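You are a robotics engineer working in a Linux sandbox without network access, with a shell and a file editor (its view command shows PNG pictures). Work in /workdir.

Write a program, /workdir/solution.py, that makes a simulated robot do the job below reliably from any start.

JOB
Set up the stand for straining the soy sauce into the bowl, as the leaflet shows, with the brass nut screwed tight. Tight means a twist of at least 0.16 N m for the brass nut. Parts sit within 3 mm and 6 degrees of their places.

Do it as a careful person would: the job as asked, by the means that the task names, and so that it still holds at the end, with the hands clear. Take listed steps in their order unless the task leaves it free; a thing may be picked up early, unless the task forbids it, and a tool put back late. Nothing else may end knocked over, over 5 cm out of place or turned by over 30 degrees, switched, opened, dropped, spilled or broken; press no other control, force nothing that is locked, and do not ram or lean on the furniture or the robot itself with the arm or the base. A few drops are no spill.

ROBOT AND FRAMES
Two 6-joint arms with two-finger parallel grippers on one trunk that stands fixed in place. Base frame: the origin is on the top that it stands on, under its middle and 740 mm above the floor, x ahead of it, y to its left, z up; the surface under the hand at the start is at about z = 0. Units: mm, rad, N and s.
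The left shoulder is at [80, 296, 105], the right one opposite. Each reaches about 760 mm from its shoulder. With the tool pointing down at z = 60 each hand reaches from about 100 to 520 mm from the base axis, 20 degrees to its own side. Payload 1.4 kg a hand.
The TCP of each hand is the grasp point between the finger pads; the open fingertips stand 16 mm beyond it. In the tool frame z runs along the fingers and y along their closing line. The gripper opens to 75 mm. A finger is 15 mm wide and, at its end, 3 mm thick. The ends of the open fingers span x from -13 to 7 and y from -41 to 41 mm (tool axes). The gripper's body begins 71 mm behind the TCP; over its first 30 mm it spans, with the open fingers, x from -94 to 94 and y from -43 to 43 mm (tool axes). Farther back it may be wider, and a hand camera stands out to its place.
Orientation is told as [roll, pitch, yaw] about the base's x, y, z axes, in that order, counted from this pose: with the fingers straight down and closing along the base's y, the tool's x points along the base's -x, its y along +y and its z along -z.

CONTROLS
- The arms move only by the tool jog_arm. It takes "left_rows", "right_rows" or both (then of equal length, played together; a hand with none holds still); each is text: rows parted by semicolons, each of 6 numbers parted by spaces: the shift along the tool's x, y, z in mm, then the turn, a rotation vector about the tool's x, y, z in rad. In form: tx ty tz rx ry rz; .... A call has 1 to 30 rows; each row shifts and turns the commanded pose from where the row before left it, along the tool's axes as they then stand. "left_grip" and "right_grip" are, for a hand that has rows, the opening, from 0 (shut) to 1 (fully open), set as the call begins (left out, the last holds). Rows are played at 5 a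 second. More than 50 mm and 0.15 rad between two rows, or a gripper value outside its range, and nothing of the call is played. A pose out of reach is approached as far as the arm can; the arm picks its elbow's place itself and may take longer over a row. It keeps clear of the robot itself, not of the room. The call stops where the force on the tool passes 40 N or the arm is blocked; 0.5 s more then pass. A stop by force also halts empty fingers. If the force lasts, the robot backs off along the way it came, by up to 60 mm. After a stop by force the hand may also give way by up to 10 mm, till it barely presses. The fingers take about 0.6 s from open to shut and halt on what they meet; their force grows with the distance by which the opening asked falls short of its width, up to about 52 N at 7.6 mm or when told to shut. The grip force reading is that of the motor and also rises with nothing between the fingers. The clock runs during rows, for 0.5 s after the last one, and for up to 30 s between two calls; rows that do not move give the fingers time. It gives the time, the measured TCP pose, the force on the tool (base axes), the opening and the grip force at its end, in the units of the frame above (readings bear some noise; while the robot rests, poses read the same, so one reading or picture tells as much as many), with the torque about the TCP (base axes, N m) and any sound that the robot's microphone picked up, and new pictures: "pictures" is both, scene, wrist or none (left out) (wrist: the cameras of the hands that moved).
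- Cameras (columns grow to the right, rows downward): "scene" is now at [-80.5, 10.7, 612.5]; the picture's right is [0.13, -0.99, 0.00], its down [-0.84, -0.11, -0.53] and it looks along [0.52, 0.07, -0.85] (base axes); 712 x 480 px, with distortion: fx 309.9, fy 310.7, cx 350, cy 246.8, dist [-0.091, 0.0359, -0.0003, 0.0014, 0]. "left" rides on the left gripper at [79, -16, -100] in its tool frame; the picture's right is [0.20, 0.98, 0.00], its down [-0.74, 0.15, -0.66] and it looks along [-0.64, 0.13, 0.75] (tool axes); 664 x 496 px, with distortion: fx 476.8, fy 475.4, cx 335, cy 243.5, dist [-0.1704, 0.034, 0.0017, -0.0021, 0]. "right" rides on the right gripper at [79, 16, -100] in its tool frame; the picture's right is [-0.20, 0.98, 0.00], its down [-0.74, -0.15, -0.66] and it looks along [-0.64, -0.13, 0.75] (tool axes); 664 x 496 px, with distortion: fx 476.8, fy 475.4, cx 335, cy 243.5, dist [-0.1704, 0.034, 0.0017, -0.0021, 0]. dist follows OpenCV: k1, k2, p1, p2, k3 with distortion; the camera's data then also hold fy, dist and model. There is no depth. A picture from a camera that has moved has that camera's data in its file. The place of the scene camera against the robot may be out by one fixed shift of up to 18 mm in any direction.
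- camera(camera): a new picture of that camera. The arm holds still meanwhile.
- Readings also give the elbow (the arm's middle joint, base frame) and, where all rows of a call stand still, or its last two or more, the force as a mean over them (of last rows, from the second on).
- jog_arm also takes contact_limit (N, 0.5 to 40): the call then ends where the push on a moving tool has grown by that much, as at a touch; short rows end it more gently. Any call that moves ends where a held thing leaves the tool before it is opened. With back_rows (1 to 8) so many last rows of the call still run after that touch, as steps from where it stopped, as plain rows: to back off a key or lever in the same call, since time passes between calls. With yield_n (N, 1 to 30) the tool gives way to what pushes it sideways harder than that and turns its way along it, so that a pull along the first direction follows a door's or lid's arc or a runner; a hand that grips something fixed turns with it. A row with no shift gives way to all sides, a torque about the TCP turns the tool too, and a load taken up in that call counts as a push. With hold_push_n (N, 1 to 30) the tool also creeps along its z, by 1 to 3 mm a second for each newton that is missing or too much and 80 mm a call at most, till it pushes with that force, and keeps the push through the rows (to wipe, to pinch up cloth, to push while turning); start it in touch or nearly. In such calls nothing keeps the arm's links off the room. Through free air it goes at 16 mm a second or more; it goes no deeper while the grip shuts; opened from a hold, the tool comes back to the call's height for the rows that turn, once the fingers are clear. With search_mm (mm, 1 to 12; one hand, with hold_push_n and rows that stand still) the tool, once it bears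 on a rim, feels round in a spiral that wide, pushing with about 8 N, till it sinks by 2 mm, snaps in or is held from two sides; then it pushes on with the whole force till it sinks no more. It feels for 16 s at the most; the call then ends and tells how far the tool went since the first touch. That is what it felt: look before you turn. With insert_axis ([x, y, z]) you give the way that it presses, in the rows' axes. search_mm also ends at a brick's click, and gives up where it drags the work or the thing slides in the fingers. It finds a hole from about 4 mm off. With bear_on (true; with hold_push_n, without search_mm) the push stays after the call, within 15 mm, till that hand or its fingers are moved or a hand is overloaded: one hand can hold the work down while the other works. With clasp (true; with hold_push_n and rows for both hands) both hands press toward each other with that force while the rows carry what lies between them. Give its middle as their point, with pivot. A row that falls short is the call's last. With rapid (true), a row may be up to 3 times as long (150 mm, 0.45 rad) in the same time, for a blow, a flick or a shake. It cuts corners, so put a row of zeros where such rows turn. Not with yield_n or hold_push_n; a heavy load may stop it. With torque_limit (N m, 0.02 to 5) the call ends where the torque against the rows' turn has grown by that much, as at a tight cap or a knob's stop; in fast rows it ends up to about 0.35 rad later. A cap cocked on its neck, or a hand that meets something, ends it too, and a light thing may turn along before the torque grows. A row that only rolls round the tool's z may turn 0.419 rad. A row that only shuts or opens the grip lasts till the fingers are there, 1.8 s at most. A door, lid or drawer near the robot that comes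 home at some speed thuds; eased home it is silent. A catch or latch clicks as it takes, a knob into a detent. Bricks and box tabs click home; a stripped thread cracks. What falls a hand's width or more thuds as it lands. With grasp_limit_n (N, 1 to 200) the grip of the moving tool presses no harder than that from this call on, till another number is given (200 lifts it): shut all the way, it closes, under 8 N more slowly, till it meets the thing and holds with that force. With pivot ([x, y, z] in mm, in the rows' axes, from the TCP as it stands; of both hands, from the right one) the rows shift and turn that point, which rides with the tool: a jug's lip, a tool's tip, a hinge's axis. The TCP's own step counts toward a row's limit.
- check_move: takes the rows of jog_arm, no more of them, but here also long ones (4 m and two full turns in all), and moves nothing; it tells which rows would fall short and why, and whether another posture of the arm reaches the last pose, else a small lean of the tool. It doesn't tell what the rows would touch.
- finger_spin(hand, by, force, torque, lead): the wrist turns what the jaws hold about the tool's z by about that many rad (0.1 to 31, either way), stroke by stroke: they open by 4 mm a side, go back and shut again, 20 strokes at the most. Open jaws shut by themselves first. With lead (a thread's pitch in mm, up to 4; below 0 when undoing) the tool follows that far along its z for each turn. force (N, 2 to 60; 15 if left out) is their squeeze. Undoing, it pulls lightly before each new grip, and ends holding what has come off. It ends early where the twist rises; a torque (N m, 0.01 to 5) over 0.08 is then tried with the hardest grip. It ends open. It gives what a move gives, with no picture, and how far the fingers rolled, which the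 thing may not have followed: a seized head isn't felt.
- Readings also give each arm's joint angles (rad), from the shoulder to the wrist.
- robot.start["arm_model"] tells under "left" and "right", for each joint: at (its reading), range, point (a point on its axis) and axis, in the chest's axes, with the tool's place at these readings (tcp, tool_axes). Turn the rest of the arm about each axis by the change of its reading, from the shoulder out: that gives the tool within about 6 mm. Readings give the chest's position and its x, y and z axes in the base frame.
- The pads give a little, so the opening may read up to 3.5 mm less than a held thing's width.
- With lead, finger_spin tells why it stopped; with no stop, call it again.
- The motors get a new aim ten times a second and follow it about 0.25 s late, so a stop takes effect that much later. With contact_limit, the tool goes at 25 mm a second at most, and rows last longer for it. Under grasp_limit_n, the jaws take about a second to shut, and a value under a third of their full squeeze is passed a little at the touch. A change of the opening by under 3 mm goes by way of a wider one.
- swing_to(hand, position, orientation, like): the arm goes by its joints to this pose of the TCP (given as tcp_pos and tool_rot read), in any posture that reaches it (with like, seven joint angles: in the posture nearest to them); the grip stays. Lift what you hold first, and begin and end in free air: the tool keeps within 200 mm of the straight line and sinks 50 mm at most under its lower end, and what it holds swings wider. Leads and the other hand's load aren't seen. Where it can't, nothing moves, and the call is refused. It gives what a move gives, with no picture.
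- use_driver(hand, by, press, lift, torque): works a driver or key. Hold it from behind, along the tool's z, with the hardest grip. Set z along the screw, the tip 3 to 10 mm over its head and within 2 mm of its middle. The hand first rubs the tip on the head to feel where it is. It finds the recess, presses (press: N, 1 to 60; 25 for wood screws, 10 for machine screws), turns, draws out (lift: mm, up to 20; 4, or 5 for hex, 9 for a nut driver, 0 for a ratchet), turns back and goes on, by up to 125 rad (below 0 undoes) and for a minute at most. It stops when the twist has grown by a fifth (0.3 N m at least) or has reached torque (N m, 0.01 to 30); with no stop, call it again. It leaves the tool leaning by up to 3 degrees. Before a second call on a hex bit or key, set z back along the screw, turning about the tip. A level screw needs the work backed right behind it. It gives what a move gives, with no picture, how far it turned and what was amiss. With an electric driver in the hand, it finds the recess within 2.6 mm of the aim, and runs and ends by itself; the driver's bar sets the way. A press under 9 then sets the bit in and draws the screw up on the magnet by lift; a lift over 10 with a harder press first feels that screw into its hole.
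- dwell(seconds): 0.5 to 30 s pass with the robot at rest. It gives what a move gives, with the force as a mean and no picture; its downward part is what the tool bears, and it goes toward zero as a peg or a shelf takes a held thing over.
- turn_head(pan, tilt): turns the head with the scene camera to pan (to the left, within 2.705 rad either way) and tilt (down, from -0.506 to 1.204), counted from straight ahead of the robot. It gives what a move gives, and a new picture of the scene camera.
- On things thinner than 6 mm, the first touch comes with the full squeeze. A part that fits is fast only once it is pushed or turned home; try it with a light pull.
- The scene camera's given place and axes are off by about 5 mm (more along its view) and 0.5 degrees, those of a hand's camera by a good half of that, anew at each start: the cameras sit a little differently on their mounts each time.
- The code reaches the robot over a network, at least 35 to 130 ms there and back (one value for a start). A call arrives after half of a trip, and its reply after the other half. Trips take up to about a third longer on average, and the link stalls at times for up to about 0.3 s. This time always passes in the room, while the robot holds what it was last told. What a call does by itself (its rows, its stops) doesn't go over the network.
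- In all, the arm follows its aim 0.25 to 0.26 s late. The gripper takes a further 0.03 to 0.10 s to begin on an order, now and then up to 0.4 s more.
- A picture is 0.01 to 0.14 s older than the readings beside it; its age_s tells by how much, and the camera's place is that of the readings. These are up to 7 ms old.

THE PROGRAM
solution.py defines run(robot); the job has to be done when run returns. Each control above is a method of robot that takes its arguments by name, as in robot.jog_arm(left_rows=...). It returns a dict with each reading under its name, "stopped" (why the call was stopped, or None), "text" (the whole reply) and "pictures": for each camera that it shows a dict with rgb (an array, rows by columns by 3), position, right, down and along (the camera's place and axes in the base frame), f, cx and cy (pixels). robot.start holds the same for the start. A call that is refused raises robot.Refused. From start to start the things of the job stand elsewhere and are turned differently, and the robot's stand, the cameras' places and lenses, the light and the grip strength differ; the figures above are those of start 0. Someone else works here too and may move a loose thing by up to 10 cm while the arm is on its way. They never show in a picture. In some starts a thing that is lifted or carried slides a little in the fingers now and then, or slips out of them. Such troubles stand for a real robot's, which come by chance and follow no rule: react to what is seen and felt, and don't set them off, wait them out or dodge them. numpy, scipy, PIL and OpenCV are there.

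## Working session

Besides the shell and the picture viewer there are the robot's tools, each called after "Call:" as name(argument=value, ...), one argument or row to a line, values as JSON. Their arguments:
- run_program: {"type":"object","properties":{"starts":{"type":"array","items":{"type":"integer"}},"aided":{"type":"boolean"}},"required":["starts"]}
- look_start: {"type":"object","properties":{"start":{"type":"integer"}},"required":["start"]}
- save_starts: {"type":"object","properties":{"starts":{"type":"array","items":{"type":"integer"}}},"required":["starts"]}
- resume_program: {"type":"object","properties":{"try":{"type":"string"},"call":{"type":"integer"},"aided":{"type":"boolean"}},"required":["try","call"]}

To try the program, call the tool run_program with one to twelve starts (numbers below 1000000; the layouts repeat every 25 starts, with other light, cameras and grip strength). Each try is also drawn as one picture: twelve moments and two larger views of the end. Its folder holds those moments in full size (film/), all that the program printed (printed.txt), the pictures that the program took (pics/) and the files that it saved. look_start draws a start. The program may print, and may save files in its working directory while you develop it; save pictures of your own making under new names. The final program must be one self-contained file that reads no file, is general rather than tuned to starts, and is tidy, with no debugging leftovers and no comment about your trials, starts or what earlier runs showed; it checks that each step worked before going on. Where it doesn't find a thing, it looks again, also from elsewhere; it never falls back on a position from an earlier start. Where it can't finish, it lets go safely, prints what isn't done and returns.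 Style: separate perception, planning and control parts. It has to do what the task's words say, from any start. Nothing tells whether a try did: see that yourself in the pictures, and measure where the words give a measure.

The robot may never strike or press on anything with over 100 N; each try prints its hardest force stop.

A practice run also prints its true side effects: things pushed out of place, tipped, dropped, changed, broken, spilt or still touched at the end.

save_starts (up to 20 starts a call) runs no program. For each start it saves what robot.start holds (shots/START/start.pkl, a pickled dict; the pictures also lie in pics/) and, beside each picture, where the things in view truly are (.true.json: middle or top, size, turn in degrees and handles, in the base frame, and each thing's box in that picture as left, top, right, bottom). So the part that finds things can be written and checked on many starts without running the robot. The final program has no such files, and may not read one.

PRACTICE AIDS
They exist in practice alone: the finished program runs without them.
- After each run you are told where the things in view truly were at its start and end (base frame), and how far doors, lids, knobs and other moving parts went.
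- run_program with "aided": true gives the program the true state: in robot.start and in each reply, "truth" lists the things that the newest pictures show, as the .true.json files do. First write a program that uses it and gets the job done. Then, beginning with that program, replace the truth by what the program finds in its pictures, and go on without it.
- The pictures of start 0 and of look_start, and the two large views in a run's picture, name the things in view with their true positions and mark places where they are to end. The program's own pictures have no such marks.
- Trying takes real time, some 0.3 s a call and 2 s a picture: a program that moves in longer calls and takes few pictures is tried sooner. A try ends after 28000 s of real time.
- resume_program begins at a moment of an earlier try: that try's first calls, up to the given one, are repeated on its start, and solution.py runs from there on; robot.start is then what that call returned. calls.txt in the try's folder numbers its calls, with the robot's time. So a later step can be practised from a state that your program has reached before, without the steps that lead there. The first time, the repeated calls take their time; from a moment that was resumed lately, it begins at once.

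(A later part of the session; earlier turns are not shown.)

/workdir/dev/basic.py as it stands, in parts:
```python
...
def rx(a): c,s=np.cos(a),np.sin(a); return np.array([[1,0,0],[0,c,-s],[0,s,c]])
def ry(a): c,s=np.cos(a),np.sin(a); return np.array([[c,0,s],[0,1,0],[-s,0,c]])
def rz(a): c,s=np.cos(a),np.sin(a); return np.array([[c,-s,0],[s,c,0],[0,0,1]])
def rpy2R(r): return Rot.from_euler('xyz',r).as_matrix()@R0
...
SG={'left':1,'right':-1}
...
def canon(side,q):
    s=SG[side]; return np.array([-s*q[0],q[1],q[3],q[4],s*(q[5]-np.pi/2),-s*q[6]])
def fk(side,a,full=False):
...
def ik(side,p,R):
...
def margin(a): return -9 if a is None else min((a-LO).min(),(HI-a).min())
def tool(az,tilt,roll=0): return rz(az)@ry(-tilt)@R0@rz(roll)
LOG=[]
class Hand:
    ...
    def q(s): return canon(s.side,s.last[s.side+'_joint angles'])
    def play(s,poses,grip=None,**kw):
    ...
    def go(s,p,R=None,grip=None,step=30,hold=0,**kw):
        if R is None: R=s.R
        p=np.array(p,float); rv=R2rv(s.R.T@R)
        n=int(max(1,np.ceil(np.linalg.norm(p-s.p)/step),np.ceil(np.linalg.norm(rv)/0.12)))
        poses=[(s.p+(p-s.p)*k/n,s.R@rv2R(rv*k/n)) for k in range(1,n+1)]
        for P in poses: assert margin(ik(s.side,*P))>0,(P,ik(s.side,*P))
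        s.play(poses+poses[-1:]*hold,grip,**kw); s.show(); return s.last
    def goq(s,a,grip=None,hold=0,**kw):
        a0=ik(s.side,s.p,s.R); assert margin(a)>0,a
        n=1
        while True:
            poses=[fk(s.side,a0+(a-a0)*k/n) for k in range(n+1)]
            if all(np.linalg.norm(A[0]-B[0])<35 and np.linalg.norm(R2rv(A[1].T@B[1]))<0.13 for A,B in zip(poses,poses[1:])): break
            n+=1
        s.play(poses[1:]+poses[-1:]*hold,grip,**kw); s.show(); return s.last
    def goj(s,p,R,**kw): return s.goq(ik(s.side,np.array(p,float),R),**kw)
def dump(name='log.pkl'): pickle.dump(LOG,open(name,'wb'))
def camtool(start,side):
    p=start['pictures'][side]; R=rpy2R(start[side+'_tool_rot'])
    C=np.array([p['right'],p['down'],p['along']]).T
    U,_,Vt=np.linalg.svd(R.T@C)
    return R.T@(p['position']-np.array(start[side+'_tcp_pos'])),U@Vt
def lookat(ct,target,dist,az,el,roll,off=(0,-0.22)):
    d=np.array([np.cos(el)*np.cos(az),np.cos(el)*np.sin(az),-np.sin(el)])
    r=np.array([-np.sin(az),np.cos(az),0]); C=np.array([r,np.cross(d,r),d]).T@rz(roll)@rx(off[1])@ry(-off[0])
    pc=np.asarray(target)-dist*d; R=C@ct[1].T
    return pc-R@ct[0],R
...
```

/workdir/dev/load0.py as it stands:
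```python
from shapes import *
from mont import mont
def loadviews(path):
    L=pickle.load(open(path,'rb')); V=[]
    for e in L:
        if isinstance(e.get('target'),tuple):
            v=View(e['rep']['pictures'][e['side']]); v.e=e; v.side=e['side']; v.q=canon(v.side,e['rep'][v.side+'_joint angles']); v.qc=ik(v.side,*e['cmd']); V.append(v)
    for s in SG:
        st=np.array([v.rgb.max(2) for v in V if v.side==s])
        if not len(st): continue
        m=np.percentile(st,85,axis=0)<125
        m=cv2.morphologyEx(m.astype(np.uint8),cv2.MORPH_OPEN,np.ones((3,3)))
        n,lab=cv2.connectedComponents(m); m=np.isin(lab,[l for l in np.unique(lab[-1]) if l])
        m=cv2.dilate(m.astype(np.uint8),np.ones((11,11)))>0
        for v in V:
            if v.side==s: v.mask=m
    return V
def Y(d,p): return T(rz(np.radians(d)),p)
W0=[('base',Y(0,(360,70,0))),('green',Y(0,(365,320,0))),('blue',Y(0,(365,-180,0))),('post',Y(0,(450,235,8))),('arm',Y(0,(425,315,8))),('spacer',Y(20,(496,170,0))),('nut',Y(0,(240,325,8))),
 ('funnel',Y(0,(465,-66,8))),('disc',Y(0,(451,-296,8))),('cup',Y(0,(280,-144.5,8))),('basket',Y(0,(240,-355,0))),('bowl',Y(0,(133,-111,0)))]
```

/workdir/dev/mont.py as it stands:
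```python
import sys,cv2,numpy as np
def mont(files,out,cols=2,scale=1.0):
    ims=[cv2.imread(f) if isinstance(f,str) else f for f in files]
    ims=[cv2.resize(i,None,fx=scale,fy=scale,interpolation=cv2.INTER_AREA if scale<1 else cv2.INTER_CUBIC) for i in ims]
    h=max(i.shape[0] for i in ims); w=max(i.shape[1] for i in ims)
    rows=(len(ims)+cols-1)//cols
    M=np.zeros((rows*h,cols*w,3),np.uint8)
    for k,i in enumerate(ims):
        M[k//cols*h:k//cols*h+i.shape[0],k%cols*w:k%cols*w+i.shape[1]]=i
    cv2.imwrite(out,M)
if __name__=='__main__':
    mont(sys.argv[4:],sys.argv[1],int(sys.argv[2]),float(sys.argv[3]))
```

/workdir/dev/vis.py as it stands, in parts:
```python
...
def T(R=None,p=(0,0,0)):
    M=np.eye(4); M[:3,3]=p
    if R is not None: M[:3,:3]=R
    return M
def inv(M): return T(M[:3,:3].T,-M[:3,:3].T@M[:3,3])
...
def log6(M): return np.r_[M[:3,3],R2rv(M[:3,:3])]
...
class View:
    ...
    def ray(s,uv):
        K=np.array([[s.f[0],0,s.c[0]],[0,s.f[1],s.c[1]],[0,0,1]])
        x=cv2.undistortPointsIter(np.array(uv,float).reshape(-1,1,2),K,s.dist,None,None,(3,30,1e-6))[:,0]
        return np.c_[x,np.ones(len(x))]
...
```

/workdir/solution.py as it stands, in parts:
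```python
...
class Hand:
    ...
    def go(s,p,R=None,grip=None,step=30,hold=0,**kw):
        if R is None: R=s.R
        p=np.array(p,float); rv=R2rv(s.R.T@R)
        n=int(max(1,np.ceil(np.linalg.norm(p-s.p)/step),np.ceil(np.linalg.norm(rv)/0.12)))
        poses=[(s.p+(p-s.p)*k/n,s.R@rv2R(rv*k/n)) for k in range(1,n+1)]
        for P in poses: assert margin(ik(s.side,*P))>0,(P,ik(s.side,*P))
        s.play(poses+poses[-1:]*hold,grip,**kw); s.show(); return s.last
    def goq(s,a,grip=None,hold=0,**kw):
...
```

```bash
cd /workdir/dev; cat > err2.py <<'E'
from ba import *
def chain(side,a):
    p0=np.array([60,300*SG[side],105.]); R1=rz(a[0]); p1=p0+R1@[20,0,0]
    R2=R1@ry(a[1]); p2=p1+R2@[0,0,264]
    R3=R2@ry(a[2]-np.pi/2); p3=p2+R3@[245,0,60]
    R4=R3@ry(a[3]); p4=p3+R4@[74,0,0]
    R5=R4@rz(a[4]); R6=R5@rx(a[5])
    P=[p0,p1,p2,p3,p4,p4]; R=[R1,R2,R3,R4,R5,R6]; A=[R1[:,2],R1[:,1],R1[:,1],R1[:,1],R4[:,2],R5[:,0]]
    com=[p0,p1+R2@[0,0,132],p2+R3@[122,0,55],p3+R4@[55,0,50],p4+R5@[35,0,0],p4+R6@[85,0,-5]]; m=[.1,1.47,.98,.47,.36,.6]
    Mo=[sum(np.cross(com[k]-P[j],[0,0,-9.81*m[k]]) for k in range(j,6))/1000 for j in range(6)]
    return P,R,A,Mo
def feats(v):
    P,R,A,Mo=chain(v.side,v.q); c=v.nom[:3,3]; Rc=v.nom[:3,:3]; F={}
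    rot=lambda a,p: np.r_[Rc.T@np.cross(a,c-p),Rc.T@a]; tr=lambda a: np.r_[Rc.T@a,0,0,0]
    for k in range(3):
        F['bt',k]=tr(np.eye(3)[k]); F['br',k]=rot(np.eye(3)[k],P[0]); F['ct',k]=np.eye(6)[k]; F['cr',k]=np.eye(6)[3+k]
    for j in range(6):
        s=rot(A[j],P[j]); tau=Mo[j]@A[j]
        F['off',j]=s; F['cmp',j]=s*tau; F['sg',j]=s*np.tanh(tau/0.05); F['lag',j]=s*np.clip((v.q-v.qc)[j]/0.012,-1,1)
        F['gain',j]=s*v.q[j]; F['sin',j]=s*np.sin(v.q[j]); F['cos',j]=s*np.cos(v.q[j]); F['sin2',j]=s*np.sin(2*v.q[j]); F['cos2',j]=s*np.cos(2*v.q[j])
        F['bend',j]=rot(Mo[j]-tau*A[j],P[j])
        for k in range(3): F['lr',j,k]=rot(R[j][:,k],P[j]); F['lt',j,k]=tr(R[j][:,k])
    return F
SD=dict(bt=3,br=.02,ct=2,cr=.005,off=.04,cmp=.01,sg=.005,lag=.005,gain=.01,sin=.01,cos=.01,sin2=.005,cos2=.005,bend=.005,lr=.01,lt=1)
def fitm(V,groups,show=False):
    Fs=[feats(v) for v in V]; keys=[k for k in Fs[0] if k[0] in groups]
    X=[np.array([F[k] for k in keys]).T for F in Fs]; y=[log6(inv(v.nom)@v.T) for v in V]
    Wt=[np.linalg.inv(v.cov+np.diag([.5]*3+[.002]*3)**2) for v in V]
    H=np.diag([SD[k[0]]**-2. for k in keys])+sum(x.T@w@x for x,w in zip(X,Wt)); b=sum(x.T@w@t for x,w,t in zip(X,Wt,y)); s=np.linalg.solve(H,b)
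    loo=np.array([t-x@np.linalg.solve(H-x.T@w@x,b-x.T@w@t) for x,w,t in zip(X,Wt,y)])
    ev=-.5*(sum(t@w@t for t,w in zip(y,Wt))-b@s)-.5*np.linalg.slogdet(H)[1]-sum(np.log(SD[k[0]]) for k in keys)
    print(' '.join(groups),'loo',np.median(abs(loo),0)*1.48*[1,1,1,1e3,1e3,1e3],'ev',round(ev,1))
    if show:
        for g in groups: print('   ',g,np.array([x for k,x in zip(keys,s) if k[0]==g])*(1 if g in('bt','ct','lt') else 1000))
if __name__=='__main__':
    np.set_printoptions(precision=1)
    V=loadviews('../runs/008_start0/log.pkl')
    Ts,W,D,C=pickle.load(open('ba1.pkl','rb'))
    for v,t,c in zip(V,Ts,C): v.T=t; v.cov=c
    for s in SG:
        U=[v for v in V if v.side==s]; b=['bt','br','ct','cr','off']
        fitm(U,b,True)
        for g in (['cmp'],['sg'],['lag'],['gain'],['sin','cos'],['sin2','cos2'],['bend'],['lr'],['lt']): fitm(U,b+g)
        fitm(U,list(SD),True)
E
python3 err2.py
```

```text
bt br ct cr off loo [0.6 1.1 1.  3.1 4.2 6.3] ev -279.3
    bt [-13.8  -1.5   0.1]
    br [ 4.6  1.2 -0.3]
    ct [-2.2  1.5 -1.7]
    cr [-0.5 -0.4  3. ]
    off [ -1.2  -4.2  -4.7 -54.7  -0.8  44. ]
bt br ct cr off cmp loo [0.7 0.8 0.9 3.1 3.8 5. ] ev -222.1
bt br ct cr off sg loo [0.6 0.9 1.  2.8 3.9 5.1] ev -233.4
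bt br ct cr off lag loo [0.6 0.8 0.7 2.5 2.6 2. ] ev -170.3
bt br ct cr off gain loo [0.7 0.9 1.  3.5 4.2 4.4] ev -216.7
bt br ct cr off sin cos loo [0.7 0.8 1.  3.3 4.  4.7] ev -217.1
bt br ct cr off sin2 cos2 loo [0.7 0.7 1.  3.5 4.4 6.4] ev -245.7
bt br ct cr off bend loo [0.6 0.9 0.9 3.3 3.4 5.4] ev -240.7
bt br ct cr off lr loo [0.5 1.  1.1 3.4 4.9 5.5] ev -286.5
bt br ct cr off lt loo [0.6 1.  1.  3.1 4.1 6.3] ev -269.1
bt br ct cr off cmp sg lag gain sin cos sin2 cos2 bend lr lt loo [0.5 0.4 0.6 1.  2.  1.7] ev -173.1
    bt [-13.2  -1.9   1.6]
    br [ 1.3 -6.4  0.1]
    ct [-1.8  0.6 -0.5]
    cr [-0.6 -0.7  2.1]
    off [  0.3  -1.  -11.2 -55.4  -1.   40.3]
    cmp [ 0.   0.5  1.1  6.6  2.5 -0.3]
    sg [ 0.  -0.  -0.2  1.7  1.2 -1.5]
    lag [4.2 0.7 0.6 1.  2.9 2.8]
    gain [-0.3  3.7  1.9 -2.2 -3.3  0.4]
    sin [ 0.5  2.  -0.5 -0.3 -1.9 -1.6]
    cos [-0.6 -0.7 -2.  -2.3  0.3  0.2]
    sin2 [ 1.2 -1.3  0.3  0.8  0.7  0. ]
    cos2 [-0.3 -0.4 -0.2 -1.6  0.8  0.2]
    bend [ 0.3 -0.3 -2.2  0.4  0.2  0.7]
    lr [-0.6 -0.4  0.  -0.5 -0.1 -2.1 -0.1 -0.7  0.4 -1.3 -3.5  0.7  2.5  2.2 -0.1  2.5  0.5  0.9]
    lt [-0.2  0.1  0.2  0.   0.1  0.3  0.3  0.1 -0.   0.4  0.1 -0.4 -0.2 -0.3 -0.4 -0.2 -0.4  0.1]
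bt br ct cr off loo [1.2 2.3 1.5 9.1 9.9 6.4] ev -528.8
    bt [2.  3.1 0.7]
    br [ -7.1 -14.4   2. ]
    ct [ 0.4  1.1 -1.2]
    cr [-1.7  2.8  1.7]
    off [  7.9   2.8  23.3 -16.2 -44.5   2.8]
bt br ct cr off cmp loo [1.4 2.1 1.1 8.  7.2 3.7] ev -429.3
bt br ct cr off sg loo [1.3 2.4 1.4 8.  5.1 4.2] ev -441.6
bt br ct cr off lag loo [1.4 2.4 0.9 7.  6.4 5.6] ev -415.8
bt br ct cr off gain loo [1.5 2.  1.1 8.9 9.3 3.7] ev -437.1
bt br ct cr off sin cos loo [1.7 1.8 1.  8.5 9.2 3.1] ev -391.5
bt br ct cr off sin2 cos2 loo [1.5 1.8 1.3 6.8 7.5 5. ] ev -383.3
bt br ct cr off bend loo [1.4 2.3 1.1 8.8 7.9 4.2] ev -460.8
bt br ct cr off lr loo [1.5 2.3 1.4 9.5 9.8 6.8] ev -515.3
bt br ct cr off lt loo [ 1.6  2.4  1.2  9.4 10.4  6.7] ev -509.9
bt br ct cr off cmp sg lag gain sin cos sin2 cos2 bend lr lt loo [1.2 2.2 1.1 7.6 6.9 5.2] ev -327.6
    bt [0.1 1.7 0.7]
    br [  2.6 -17.6   0.2]
    ct [ 0.3  0.3 -0.3]
    cr [-0.4  1.   0.5]
    off [  0.7   2.1   0.5 -27.5 -47.9   4.8]
    cmp [ 0.   5.5  1.7 10.8  5.3  1. ]
    sg [0.  0.  0.  0.6 2.2 5. ]
    lag [4.3 0.7 0.1 2.1 0.2 0.9]
    gain [-0.5 -3.3 12.3  6.4 -6.3  1.4]
    sin [-0.1 -3.1 -7.9  9.5 -4.2 -4.2]
    cos [ 2.5 -2.4 -4.5  0.7  3.2 -2. ]
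    sin2 [-1.7 -1.4  7.4  7.4  0.3  0.2]
    cos2 [ 1.4 -2.4  5.3 -1.   6.   1.6]
    bend [-3.5 -3.  -3.8 -5.4 -4.3 -2.7]
    lr [ 3.2 -0.   0.  -4.7  0.1  8.1 -6.8  0.  -2.3  0.5 -1.7 -1.4  0.3 -3.6 -3.   0.3 -2.   2.5]
    lt [ 0.6  0.2  0.1  0.   0.2  0.2  1.7  0.2  0.3  1.5  0.2  0.2 -0.1  0.9  0.2 -0.1  0.1  0.1]
```

```bash
cd /workdir
cat dev/basic.py > solution.py; cat >> solution.py <<'E'
def run(robot):
    H={s:Hand(robot,s) for s in SG}
    H['left'].go([300,221,148]); H['left'].goj([250,400,250],tool(0.3,0.6))
    H['right'].goj([380,-295,230],tool(0,0.5))
    H['left'].goj([330,330,400],tool(0,1.3)); H['right'].goj([330,-400,400],tool(0,1.3))
    for s in SG:
        for g in (1,0.75,0.5,0.25,0):
            h=H[s]; h.go(h.p,grip=g,hold=5,pictures='wrist'); LOG[-1]['finger']=g
    h=H['right']; h.goj([400,-200,260],tool(0.3,0.8),grip=1)
    h.goj([430,-30,250],tool(0.6,0.7))
    a=ik('right',h.p,h.R)
    for d in [4]*12+[-4]*22+[8]*6+[-2]*22+[20,20,-20,-20,-20,20,20,20]:
        a=a+d/1000*np.array([1,1,-1,1,1,1]); h.play([fk('right',a)]); LOG[-1]['step']=d
    for k in range(3): h.play([fk('right',a)]*3); LOG[-1]['step']=0
    print(h.last['text'])
    H['left'].goj([250,400,250],tool(0.3,0.6))
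    for i,R in enumerate((tool(0,0.3,0),tool(0,0.3,1.57),tool(0,0.3,-1.57))):
        h.goj([300,-90,180],R,hold=2)
        for g in (1,0):
            h.go(h.p,grip=g,hold=4)
            for z in (150,):
                ct=camtool(robot.start,'left')
                for roll in (0,0.3,-0.3,0.6,-0.6,1,-1):
                    a=ik('left',*lookat(ct,[300,-90,215],300,-1.5,0.1,roll))
                    if margin(a)>0.03: H['left'].goq(a,pictures='wrist',hold=2); LOG[-1]['hand']=g;break
    dump()
E
```

```text
(no output)
```

Call:
run_program(
  starts=[0],
)

```text
start 0: the program crashed; ended at 103 s after 96 calls; force stops 0; side effects: none; picture: runs/009_start0/film.png
truly, at the start (base frame, mm): catch bowl middle [133.0, -111.0, 21.0], turned -105.0 degrees; square post middle [450.0, 235.0, 113.0], turned -90.0 degrees; ring arm middle [359.0, 466.0, 29.0], turned 22.0 degrees; steel funnel middle [465.0, -66.0, 47.0], turned 143.0 degrees; gauze disc middle [451.0, -296.0, 24.0], turned 18.0 degrees; red spacer middle [496.0, 170.0, 10.0], turned -70.0 degrees; ring arm middle [363.0, 315.0, 30.0], turned -90.0 degrees; strainer cup middle [280.0, -116.0, 30.0], turned 90.0 degrees; seed basket middle [240.0, -355.0, 17.0], turned -18.0 degrees; brass nut middle [240.0, 325.0, 17.0], turned 39.0 degrees; teal t-shirt middle [437.0, -435.0, 41.0]; blue board middle [365.0, -180.0, 16.0], turned -90.0 degrees; green board middle [365.0, 320.0, 17.0], turned -90.0 degrees; washing tub middle [445.0, -440.0, 35.0], turned 0.0 degrees; slate base middle [360.0, 70.0, 30.0], turned -90.0 degrees; blue straining cloth middle [591.0, 332.0, 15.0]
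truly, at the end (base frame, mm): catch bowl middle [133.0, -111.0, 21.0], turned -105.0 degrees; square post middle [450.0, 235.0, 113.0], turned -90.0 degrees; ring arm middle [359.0, 466.0, 29.0], turned 22.0 degrees; steel funnel middle [465.0, -66.0, 47.0], turned 143.0 degrees; gauze disc middle [451.0, -296.0, 24.0], turned 18.0 degrees; red spacer middle [496.0, 170.0, 10.0], turned -70.0 degrees; ring arm middle [362.0, 315.0, 30.0], turned -90.0 degrees; strainer cup middle [280.0, -116.0, 30.0], turned 90.0 degrees; seed basket middle [240.0, -355.0, 17.0], turned -18.0 degrees; brass nut middle [240.0, 325.0, 17.0], turned 39.0 degrees; blue board middle [365.0, -180.0, 16.0], turned -90.0 degrees; slate base middle [360.0, 70.0, 30.0], turned -90.0 degrees; straining stand leaflet middle [620.0, -120.0, 133.0], turned -90.0 degrees; green board middle [365.0, 320.0, 17.0], turned -90.0 degrees; teal t-shirt middle [437.0, -435.0, 41.0]; washing tub middle [445.0, -440.0, 35.0], turned 0.0 degrees
00.  260.] err [ 1.9  2.1 11.7] dq [ -7. -15. -10. -18.  30. -17.] F [0.3, 0.0, 1.6] None t 29.9
right cmd [430. -30. 250.] err [ 0.1 -0.8  0.9] dq [ -4. -26.  41. -37.  11. -12.] F [-4.9, -3.0, -6.0] None t 31.7
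t: 90.1
left_tcp_pos: [329.1, 330.5, 396.3]
left_tool_rot: [0.01, -1.283, -0.009]
left_force: [-0.6, 0.4, -0.1]
left_mean force: [0.01, 0.52, -0.01]
left_moment: [0.0, 0.1, 0.0]
left_gripper_width: 0.0
left_gripper_force: 40.2
left_joint angles: [-0.239, -0.567, 0.0, 1.587, 0.848, 1.344, -0.072]
left_elbow: [-58.2, 272.1, 327.2]
right_tcp_pos: [430.1, -32.3, 253.0]
right_tool_rot: [-0.011, -0.712, 0.602]
right_force: [-6.4, -5.7, -6.3]
right_mean force: [-5.17, -4.89, -5.94]
right_moment: [-0.02, -0.13, 0.04]
right_gripper_width: 75.0
right_gripper_force: 0.0
right_joint angles: [0.635, 0.33, 0.0, 1.033, 1.066, 1.602, 0.024]
right_elbow: [145.4, -237.3, 354.7]
right joints allow a turn about the tool's z of: [2.094, -2.094]
chest position: [0.1, 0.0, 104.9]
chest axes: [[1.0, 0.0, 0.0], [0.0, 1.0, 0.0], [0.0, 0.0, 1.0]]
head pan, tilt: [0.134, 1.014]
left cmd [250. 400. 250.] err [ 9.1 -0.4 10.2] dq [-13.  -6. -16. -33.  -8. -21.] F [0.6, -1.3, 1.8] None t 91.8
right cmd [300. -90. 180.] err [ 4.9  5.4 -2.3] dq [ -4.  19. -13. -14.  14.  -9.] F [4.7, 3.4, 2.9] None t 94.0
right cmd [300. -90. 180.] err [ 4.8  5.5 -2.3] dq [ -3.  19. -13. -14.  14.  -8.] F [4.9, 3.2, 2.3] None t 95.6
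left cmd [287.5  80.1 255. ] err [-1.7  5.7  4.4] dq [  7. -16. -10.  19.  14. -19.] F [0.0, 0.2, 3.1] None t 99.8
right cmd [300. -90. 180.] err [ 4.1  5.2 -2.3] dq [ -3.  19. -11. -14.  12.  -8.] F [2.9, 2.5, 2.6] None t 101.9
left cmd [287.5  80.1 255. ] err [-1.7  5.3  4. ] dq [  7. -14. -10.  17.  12. -16.] F [-0.1, 1.4, 1.7] None t 103.1
Traceback (most recent call last):
  File "solution.py", line 106, in run
    h.goj([300,-90,180],R,hold=2)
    ~~~~~^^^^^^^^^^^^^^^^^^^^^^^^
  File "solution.py", line 76, in goj
    def goj(s,p,R,**kw): return s.goq(ik(s.side,np.array(p,float),R),**kw)
                                ~~~~~^^^^^^^^^^^^^^^^^^^^^^^^^^^^^^^^^^^^^
  File "solution.py", line 69, in goq
    a0=ik(s.side,s.p,s.R); assert margin(a)>0,a
                                  ^^^^^^^^^^^
AssertionError: [ 0.716 -0.122  1.758  1.276 -0.195  2.263]
```

```bash
cd /workdir; sed -i 's/tool(0,0.3,1.57),tool(0,0.3,-1.57)/tool(0,0.3,1.2),tool(0,0.3,-1.57)/; s/^def run(robot):/def run(robot):\n    try: run2(robot)\n    finally: dump()\ndef run2(robot):/; s/^    print(h.last\[.text.\])//; s/s.show(); return/return/' solution.py
```

```text
(no output)
```

Call:
run_program(
  starts=[0],
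)

```text
start 0: the program ran to its end; ended at 124 s after 106 calls; force stops 0; side effects: none; picture: runs/010_start0/film.png
truly, at the start (base frame, mm): catch bowl middle [133.0, -111.0, 21.0], turned -105.0 degrees; square post middle [450.0, 235.0, 113.0], turned -90.0 degrees; ring arm middle [359.0, 466.0, 29.0], turned 22.0 degrees; steel funnel middle [465.0, -66.0, 47.0], turned 143.0 degrees; gauze disc middle [451.0, -296.0, 24.0], turned 18.0 degrees; red spacer middle [496.0, 170.0, 10.0], turned -70.0 degrees; ring arm middle [363.0, 315.0, 30.0], turned -90.0 degrees; strainer cup middle [280.0, -116.0, 30.0], turned 90.0 degrees; seed basket middle [240.0, -355.0, 17.0], turned -18.0 degrees; brass nut middle [240.0, 325.0, 17.0], turned 39.0 degrees; teal t-shirt middle [437.0, -435.0, 41.0]; blue board middle [365.0, -180.0, 16.0], turned -90.0 degrees; green board middle [365.0, 320.0, 17.0], turned -90.0 degrees; washing tub middle [445.0, -440.0, 35.0], turned 0.0 degrees; slate base middle [360.0, 70.0, 30.0], turned -90.0 degrees; blue straining cloth middle [591.0, 332.0, 15.0]
truly, at the end (base frame, mm): catch bowl middle [133.0, -111.0, 21.0], turned -105.0 degrees; square post middle [450.0, 235.0, 113.0], turned -90.0 degrees; ring arm middle [359.0, 466.0, 29.0], turned 22.0 degrees; steel funnel middle [465.0, -66.0, 47.0], turned 143.0 degrees; gauze disc middle [451.0, -296.0, 24.0], turned 18.0 degrees; red spacer middle [496.0, 170.0, 10.0], turned -70.0 degrees; ring arm middle [362.0, 315.0, 30.0], turned -90.0 degrees; strainer cup middle [280.0, -116.0, 30.0], turned 90.0 degrees; seed basket middle [240.0, -355.0, 17.0], turned -18.0 degrees; brass nut middle [240.0, 325.0, 17.0], turned 39.0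 degrees; blue board middle [365.0, -180.0, 16.0], turned -90.0 degrees; slate base middle [360.0, 70.0, 30.0], turned -90.0 degrees; straining stand leaflet middle [620.0, -120.0, 133.0], turned -90.0 degrees; green board middle [365.0, 320.0, 17.0], turned -90.0 degrees; teal t-shirt middle [437.0, -435.0, 41.0]; washing tub middle [445.0, -440.0, 35.0], turned 0.0 degrees
```

```bash
cd /workdir/dev; python3 - <<'E'
from basic import *
from mont import mont
L=pickle.load(open('../runs/010_start0/log.pkl','rb'))
A=[];b=[]
out=[]
for e in L:
    s=e['side']; q=canon(s,e['rep'][s+'_joint angles']); qc=ik(s,*e['cmd'])
    p,R,P,ax=fk(s,q,True); J=np.array([np.r_[np.cross(a,p-x)/1000,a] for a,x in zip(ax,P)])
    tau=J@np.r_[e['rep'][s+'_force'],e['rep'][s+'_moment']]
    A.append(q-qc); b.append(tau)
    if 'step' in e: out.append(f"{e['step']}:"+','.join(str(int(x)) for x in np.round(1000*(q-qc)*[1,1,-1,1,1,1])))
print(' '.join(out))
A=np.array(A);b=np.array(b)
for j in range(6): c=np.polyfit(A[:,j],b[:,j],1); print(j,c,np.std(b[:,j]-np.polyval(c,A[:,j])))
print([(e['finger'],e['rep'][e['side']+'_gripper_width'],e['rep'][e['side']+'_gripper_force']) for e in L if 'finger' in e])
g=lambda im:(255*(im[::-1,::-1,::-1]/255.)**.6).astype(np.uint8)
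F=[g(e['rep']['pictures'][e['side']]['rgb']) for e in L if 'finger' in e]
Hd=[g(e['rep']['pictures'][e['side']]['rgb']) for e in L if 'hand' in e]
mont([F[0],F[2],F[4]]+Hd[::2]+Hd[1::2],'../view/a.png',3,1)
E
```

```text
4:-6,-21,-26,-22,3,-11 4:-9,-21,-26,-20,-1,-12 4:-4,-22,-25,-23,-5,-9 4:-6,-17,-17,-16,-7,-9 4:-7,-14,-12,-13,-11,-11 4:-7,-15,-9,-10,-10,-12 4:-6,-17,-13,-12,-10,-12 4:-5,-21,-17,-16,-12,-13 4:-7,-25,-21,-20,-9,-15 4:-6,-17,-18,-16,-13,-9 4:-8,-17,-12,-13,-10,-11 4:-9,-19,-14,-13,-7,-11 -4:-5,-15,-10,-9,-3,-7 -4:-1,-11,-6,-5,1,-5 -4:2,-7,1,-1,3,-1 -4:2,-5,5,3,7,3 -4:6,1,9,9,11,7 -4:8,5,13,11,10,11 -4:11,7,17,15,7,11 -4:8,11,20,19,9,12 -4:8,15,10,18,9,12 -4:5,19,12,18,12,11 -4:6,23,11,17,14,13 -4:8,27,15,21,7,14 -4:9,26,12,18,8,13 -4:6,26,12,17,10,11 -4:8,30,16,21,11,14 -4:7,24,13,19,11,16 -4:7,28,17,22,8,13 -4:8,30,19,24,11,13 -4:6,23,15,21,11,14 -4:7,27,17,23,10,13 -4:9,26,12,17,7,13 -4:6,28,16,19,11,14 8:0,20,7,11,3,6 8:-5,12,-1,3,-5,-2 8:-7,4,-9,-5,-11,-9 8:-7,-4,-17,-13,-12,-17 8:-6,-12,-18,-18,-13,-16 8:-7,-20,-25,-20,-9,-13 -2:-5,-18,-19,-17,-4,-10 -2:-3,-14,-10,-8,-2,-8 -2:-1,-12,-8,-4,-1,-6 -2:-1,-10,-6,-2,1,-4 -2:1,-8,-4,0,3,-2 -2:2,-6,-2,0,5,0 -2:2,-4,0,2,7,2 -2:6,-4,2,4,5,4 -2:6,0,4,6,5,6 -2:8,2,6,8,7,7 -2:10,4,8,10,9,9 -2:8,4,8,12,10,11 -2:10,6,10,14,10,13 -2:7,8,12,16,12,15 -2:9,10,0,11,7,15 -2:9,12,2,13,9,15 -2:6,14,4,15,11,14 -2:6,16,6,12,13,10 -2:7,18,6,14,13,12 -2:9,20,8,14,6,13 -2:9,22,10,16,7,13 -2:9,21,5,13,7,13 20:-6,1,-16,-9,-10,-5 20:-6,-17,-21,-20,-16,-13 -20:10,3,1,5,4,11 -20:7,21,21,25,12,15 -20:8,23,10,21,13,19 20:-7,0,-12,-6,-11,-1 20:-4,-20,-25,-23,-13,-12 20:-5,-19,-22,-22,-17,-13 0:-3,-17,-19,-15,-14,-8 0:-3,-17,-19,-15,-14,-8 0:-3,-17,-19,-15,-14,-8
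0 [42.59  -0.035] 0.27375571036330865
1 [-48.85    0.187] 0.6799103089595095
2 [121.901   0.173] 0.986808516923689
3 [-61.821   0.387] 1.103453573171229
4 [8.341 0.007] 0.15073240659714668
5 [ 6.853 -0.002] 0.05766298581777929
[(1, 75.1, 0.1), (0.75, 55.9, 0.0), (0.5, 38.1, 0.1), (0.25, 19.0, 0.0), (0, 0.0, 40.3), (1, 75.0, 0.0), (0.75, 56.1, 0.0), (0.5, 38.0, 0.0), (0.25, 19.2, 0.1), (0, 0.0, 40.3)]
```

View /workdir/view/a.png

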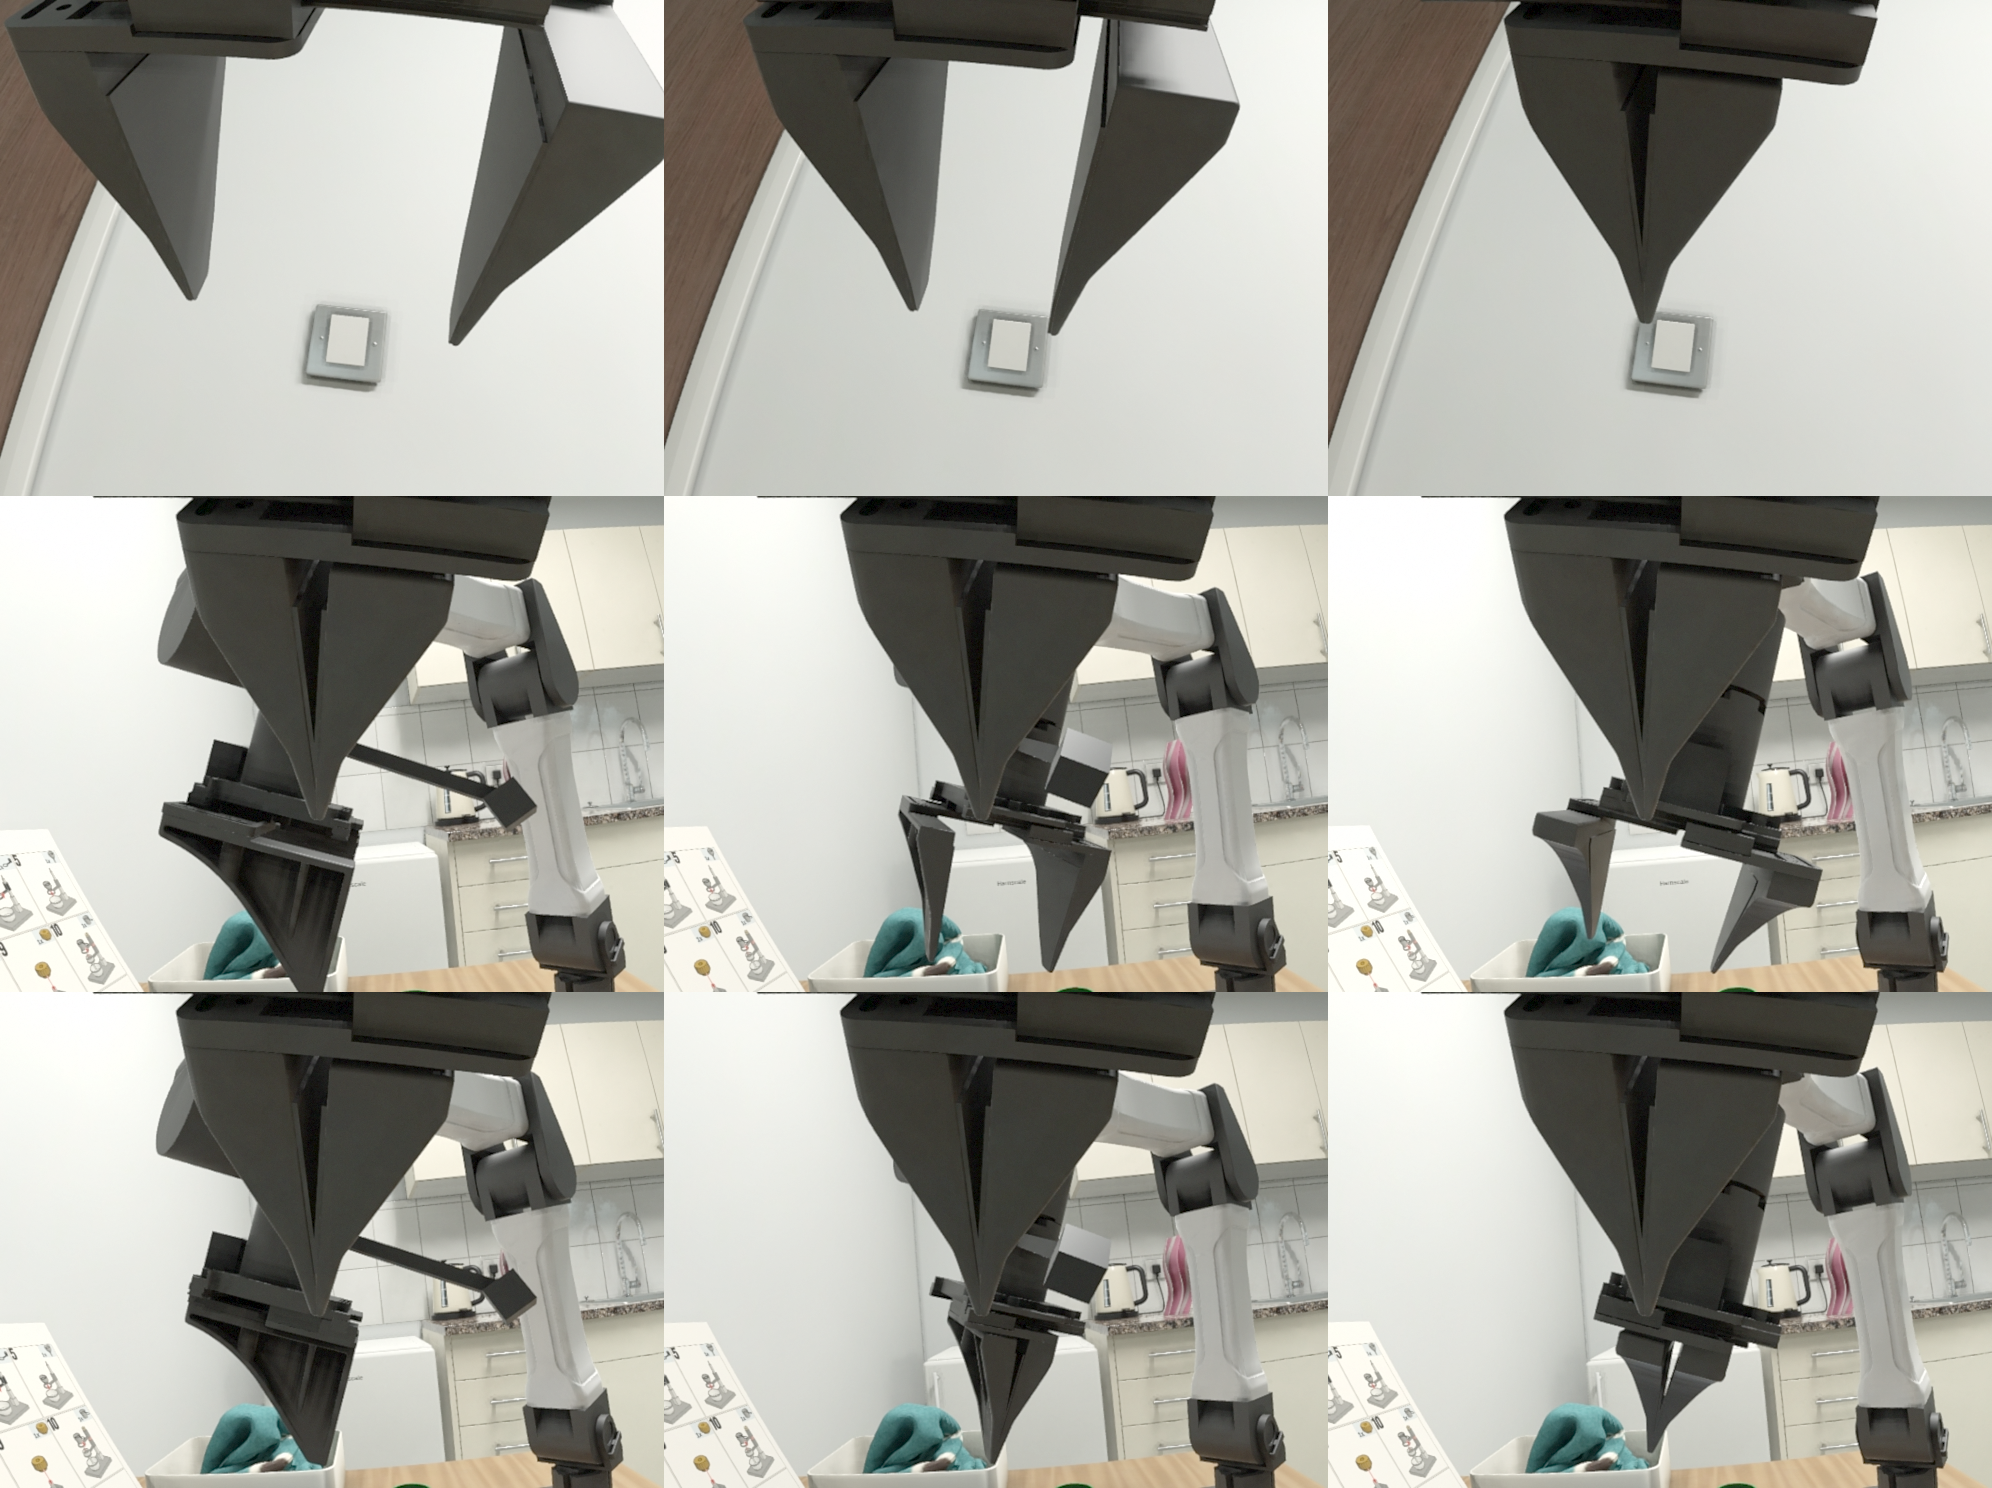

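```bash
cd /workdir/dev
python3 - <<'E'
from vis import *
L=pickle.load(open('../runs/010_start0/log.pkl','rb'))
F=[e for e in L if 'finger' in e]
v=View(F[0]['rep']['pictures']['left']); r=F[0]['rep']; Tt=T(rpy2R(r['left_tool_rot']),r['left_tcp_pos']); C=inv(Tt)@v.nom; print(C)
r=F[5]['rep'];print(inv(T(rpy2R(r['right_tool_rot']),r['right_tcp_pos']))@View(r['pictures']['right']).nom)
def tri(sg,pts):
    A=np.zeros((3,3));b=np.zeros(3)
    for w,p in zip((75.1,38.1,0),pts):
        if p is None: continue
        d=C[:3,:3]@v.ray([[663-p[0],495-p[1]]])[0]; d/=np.linalg.norm(d); o=C[:3,3]-[0,sg*w/2,0]; M=np.eye(3)-np.outer(d,d); A+=M;b+=M@o
    return np.linalg.solve(A,b)
for n,sg,p in (('Atip',1,[(193,299),(250,310),(315,322)]),('Akink',1,[(153,245),(211,246),(292,258)]),('Aup',1,[(45,112),(111,113),(202,122)]),('Afar',1,[(208,274),(263,280)]),('Acorner',1,[(10,25),(82,25),(178,22)]),
 ('Btip',-1,[(455,345),(389,334),(322,323)]),('Bkink',-1,[(502,291),(426,278),(340,266)]),('Bup',-1,[None,(561,143),(448,127)]),('Bto',-1,[None,(576,105),(454,90)]),('Bc',-1,[(569,102),(455,89)]),('Bn',-1,[(546,142),(440,127)]),('rack',1,[(305,52),(408,66),(532,80)])):
    print(n,tri(sg,p))
# side view on plane y=const of right tool
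e=[e for e in L if 'hand' in e][1]; r=e['rep']; v=View(r['pictures']['left']); Tr=T(rpy2R(r['right_tool_rot']),r['right_tcp_pos']); C=inv(Tr)@v.nom; print(C[:3,3])
for n,p,y in (('tip',(328,1468),2),('tipfar',(305,1455),3),('c1',(265,1385),12),('c2',(235,1350),18),('c3',(187,1322),20),('c4',(190,1277),40),('near',(356,1345),20),('motor',(215,1233),10),('cam1',(515,1322),28),('cam2',(536,1300),28),('cam3',(507,1272),28),('cam4',(484,1297),28),('stalk',(360,1245),8)):
    d=C[:3,:3]@v.ray([[663-p[0],495-(p[1]-992)]])[0]; print(n,C[:3,3]+d*(y-C[1,3])/d[1])
E
```

```text
[[  0.202  -0.74   -0.641  78.494]
 [  0.979   0.151   0.133 -15.969]
 [ -0.001  -0.655   0.756 -99.771]
 [  0.      0.      0.      1.   ]]
[[  -0.204   -0.74    -0.641   78.9  ]
 [   0.979   -0.155   -0.133   15.68 ]
 [  -0.001   -0.655    0.756 -100.801]
 [   0.       0.       0.       1.   ]]
Atip [ 7.352  2.725 15.531]
Akink [  8.06    8.183 -10.968]
Aup [  8.296  23.434 -48.983]
Afar [-6.072  3.493 19.269]
Acorner [  6.123  25.233 -67.432]
Btip [ 7.638  0.496 15.033]
Bkink [  9.23   -4.756 -13.848]
Bup [  8.916 -22.058 -54.457]
Bto [  9.845 -21.735 -62.153]
Bc [  6.84   -3.059 -60.773]
Bn [  6.483  -1.866 -52.627]
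rack [  4.742 -33.87  -62.809]
[  6.886 297.278 -74.768]
tip [12.852  2.    33.858]
tipfar [-3.069  3.    30.254]
c1 [-38.317  12.     -5.89 ]
c2 [-60.935  18.    -21.363]
c3 [-94.203  20.    -28.121]
c4 [-93.199  40.    -56.14 ]
near [  6.717  20.    -46.695]
motor [-97.94  10.   -85.28]
cam1 [ 88.067  28.    -85.297]
cam2 [  96.29   28.   -100.48]
cam3 [  76.177   28.    -111.029]
cam4 [ 67.419  28.    -93.832]
stalk [  -8.557    8.    -104.201]
```

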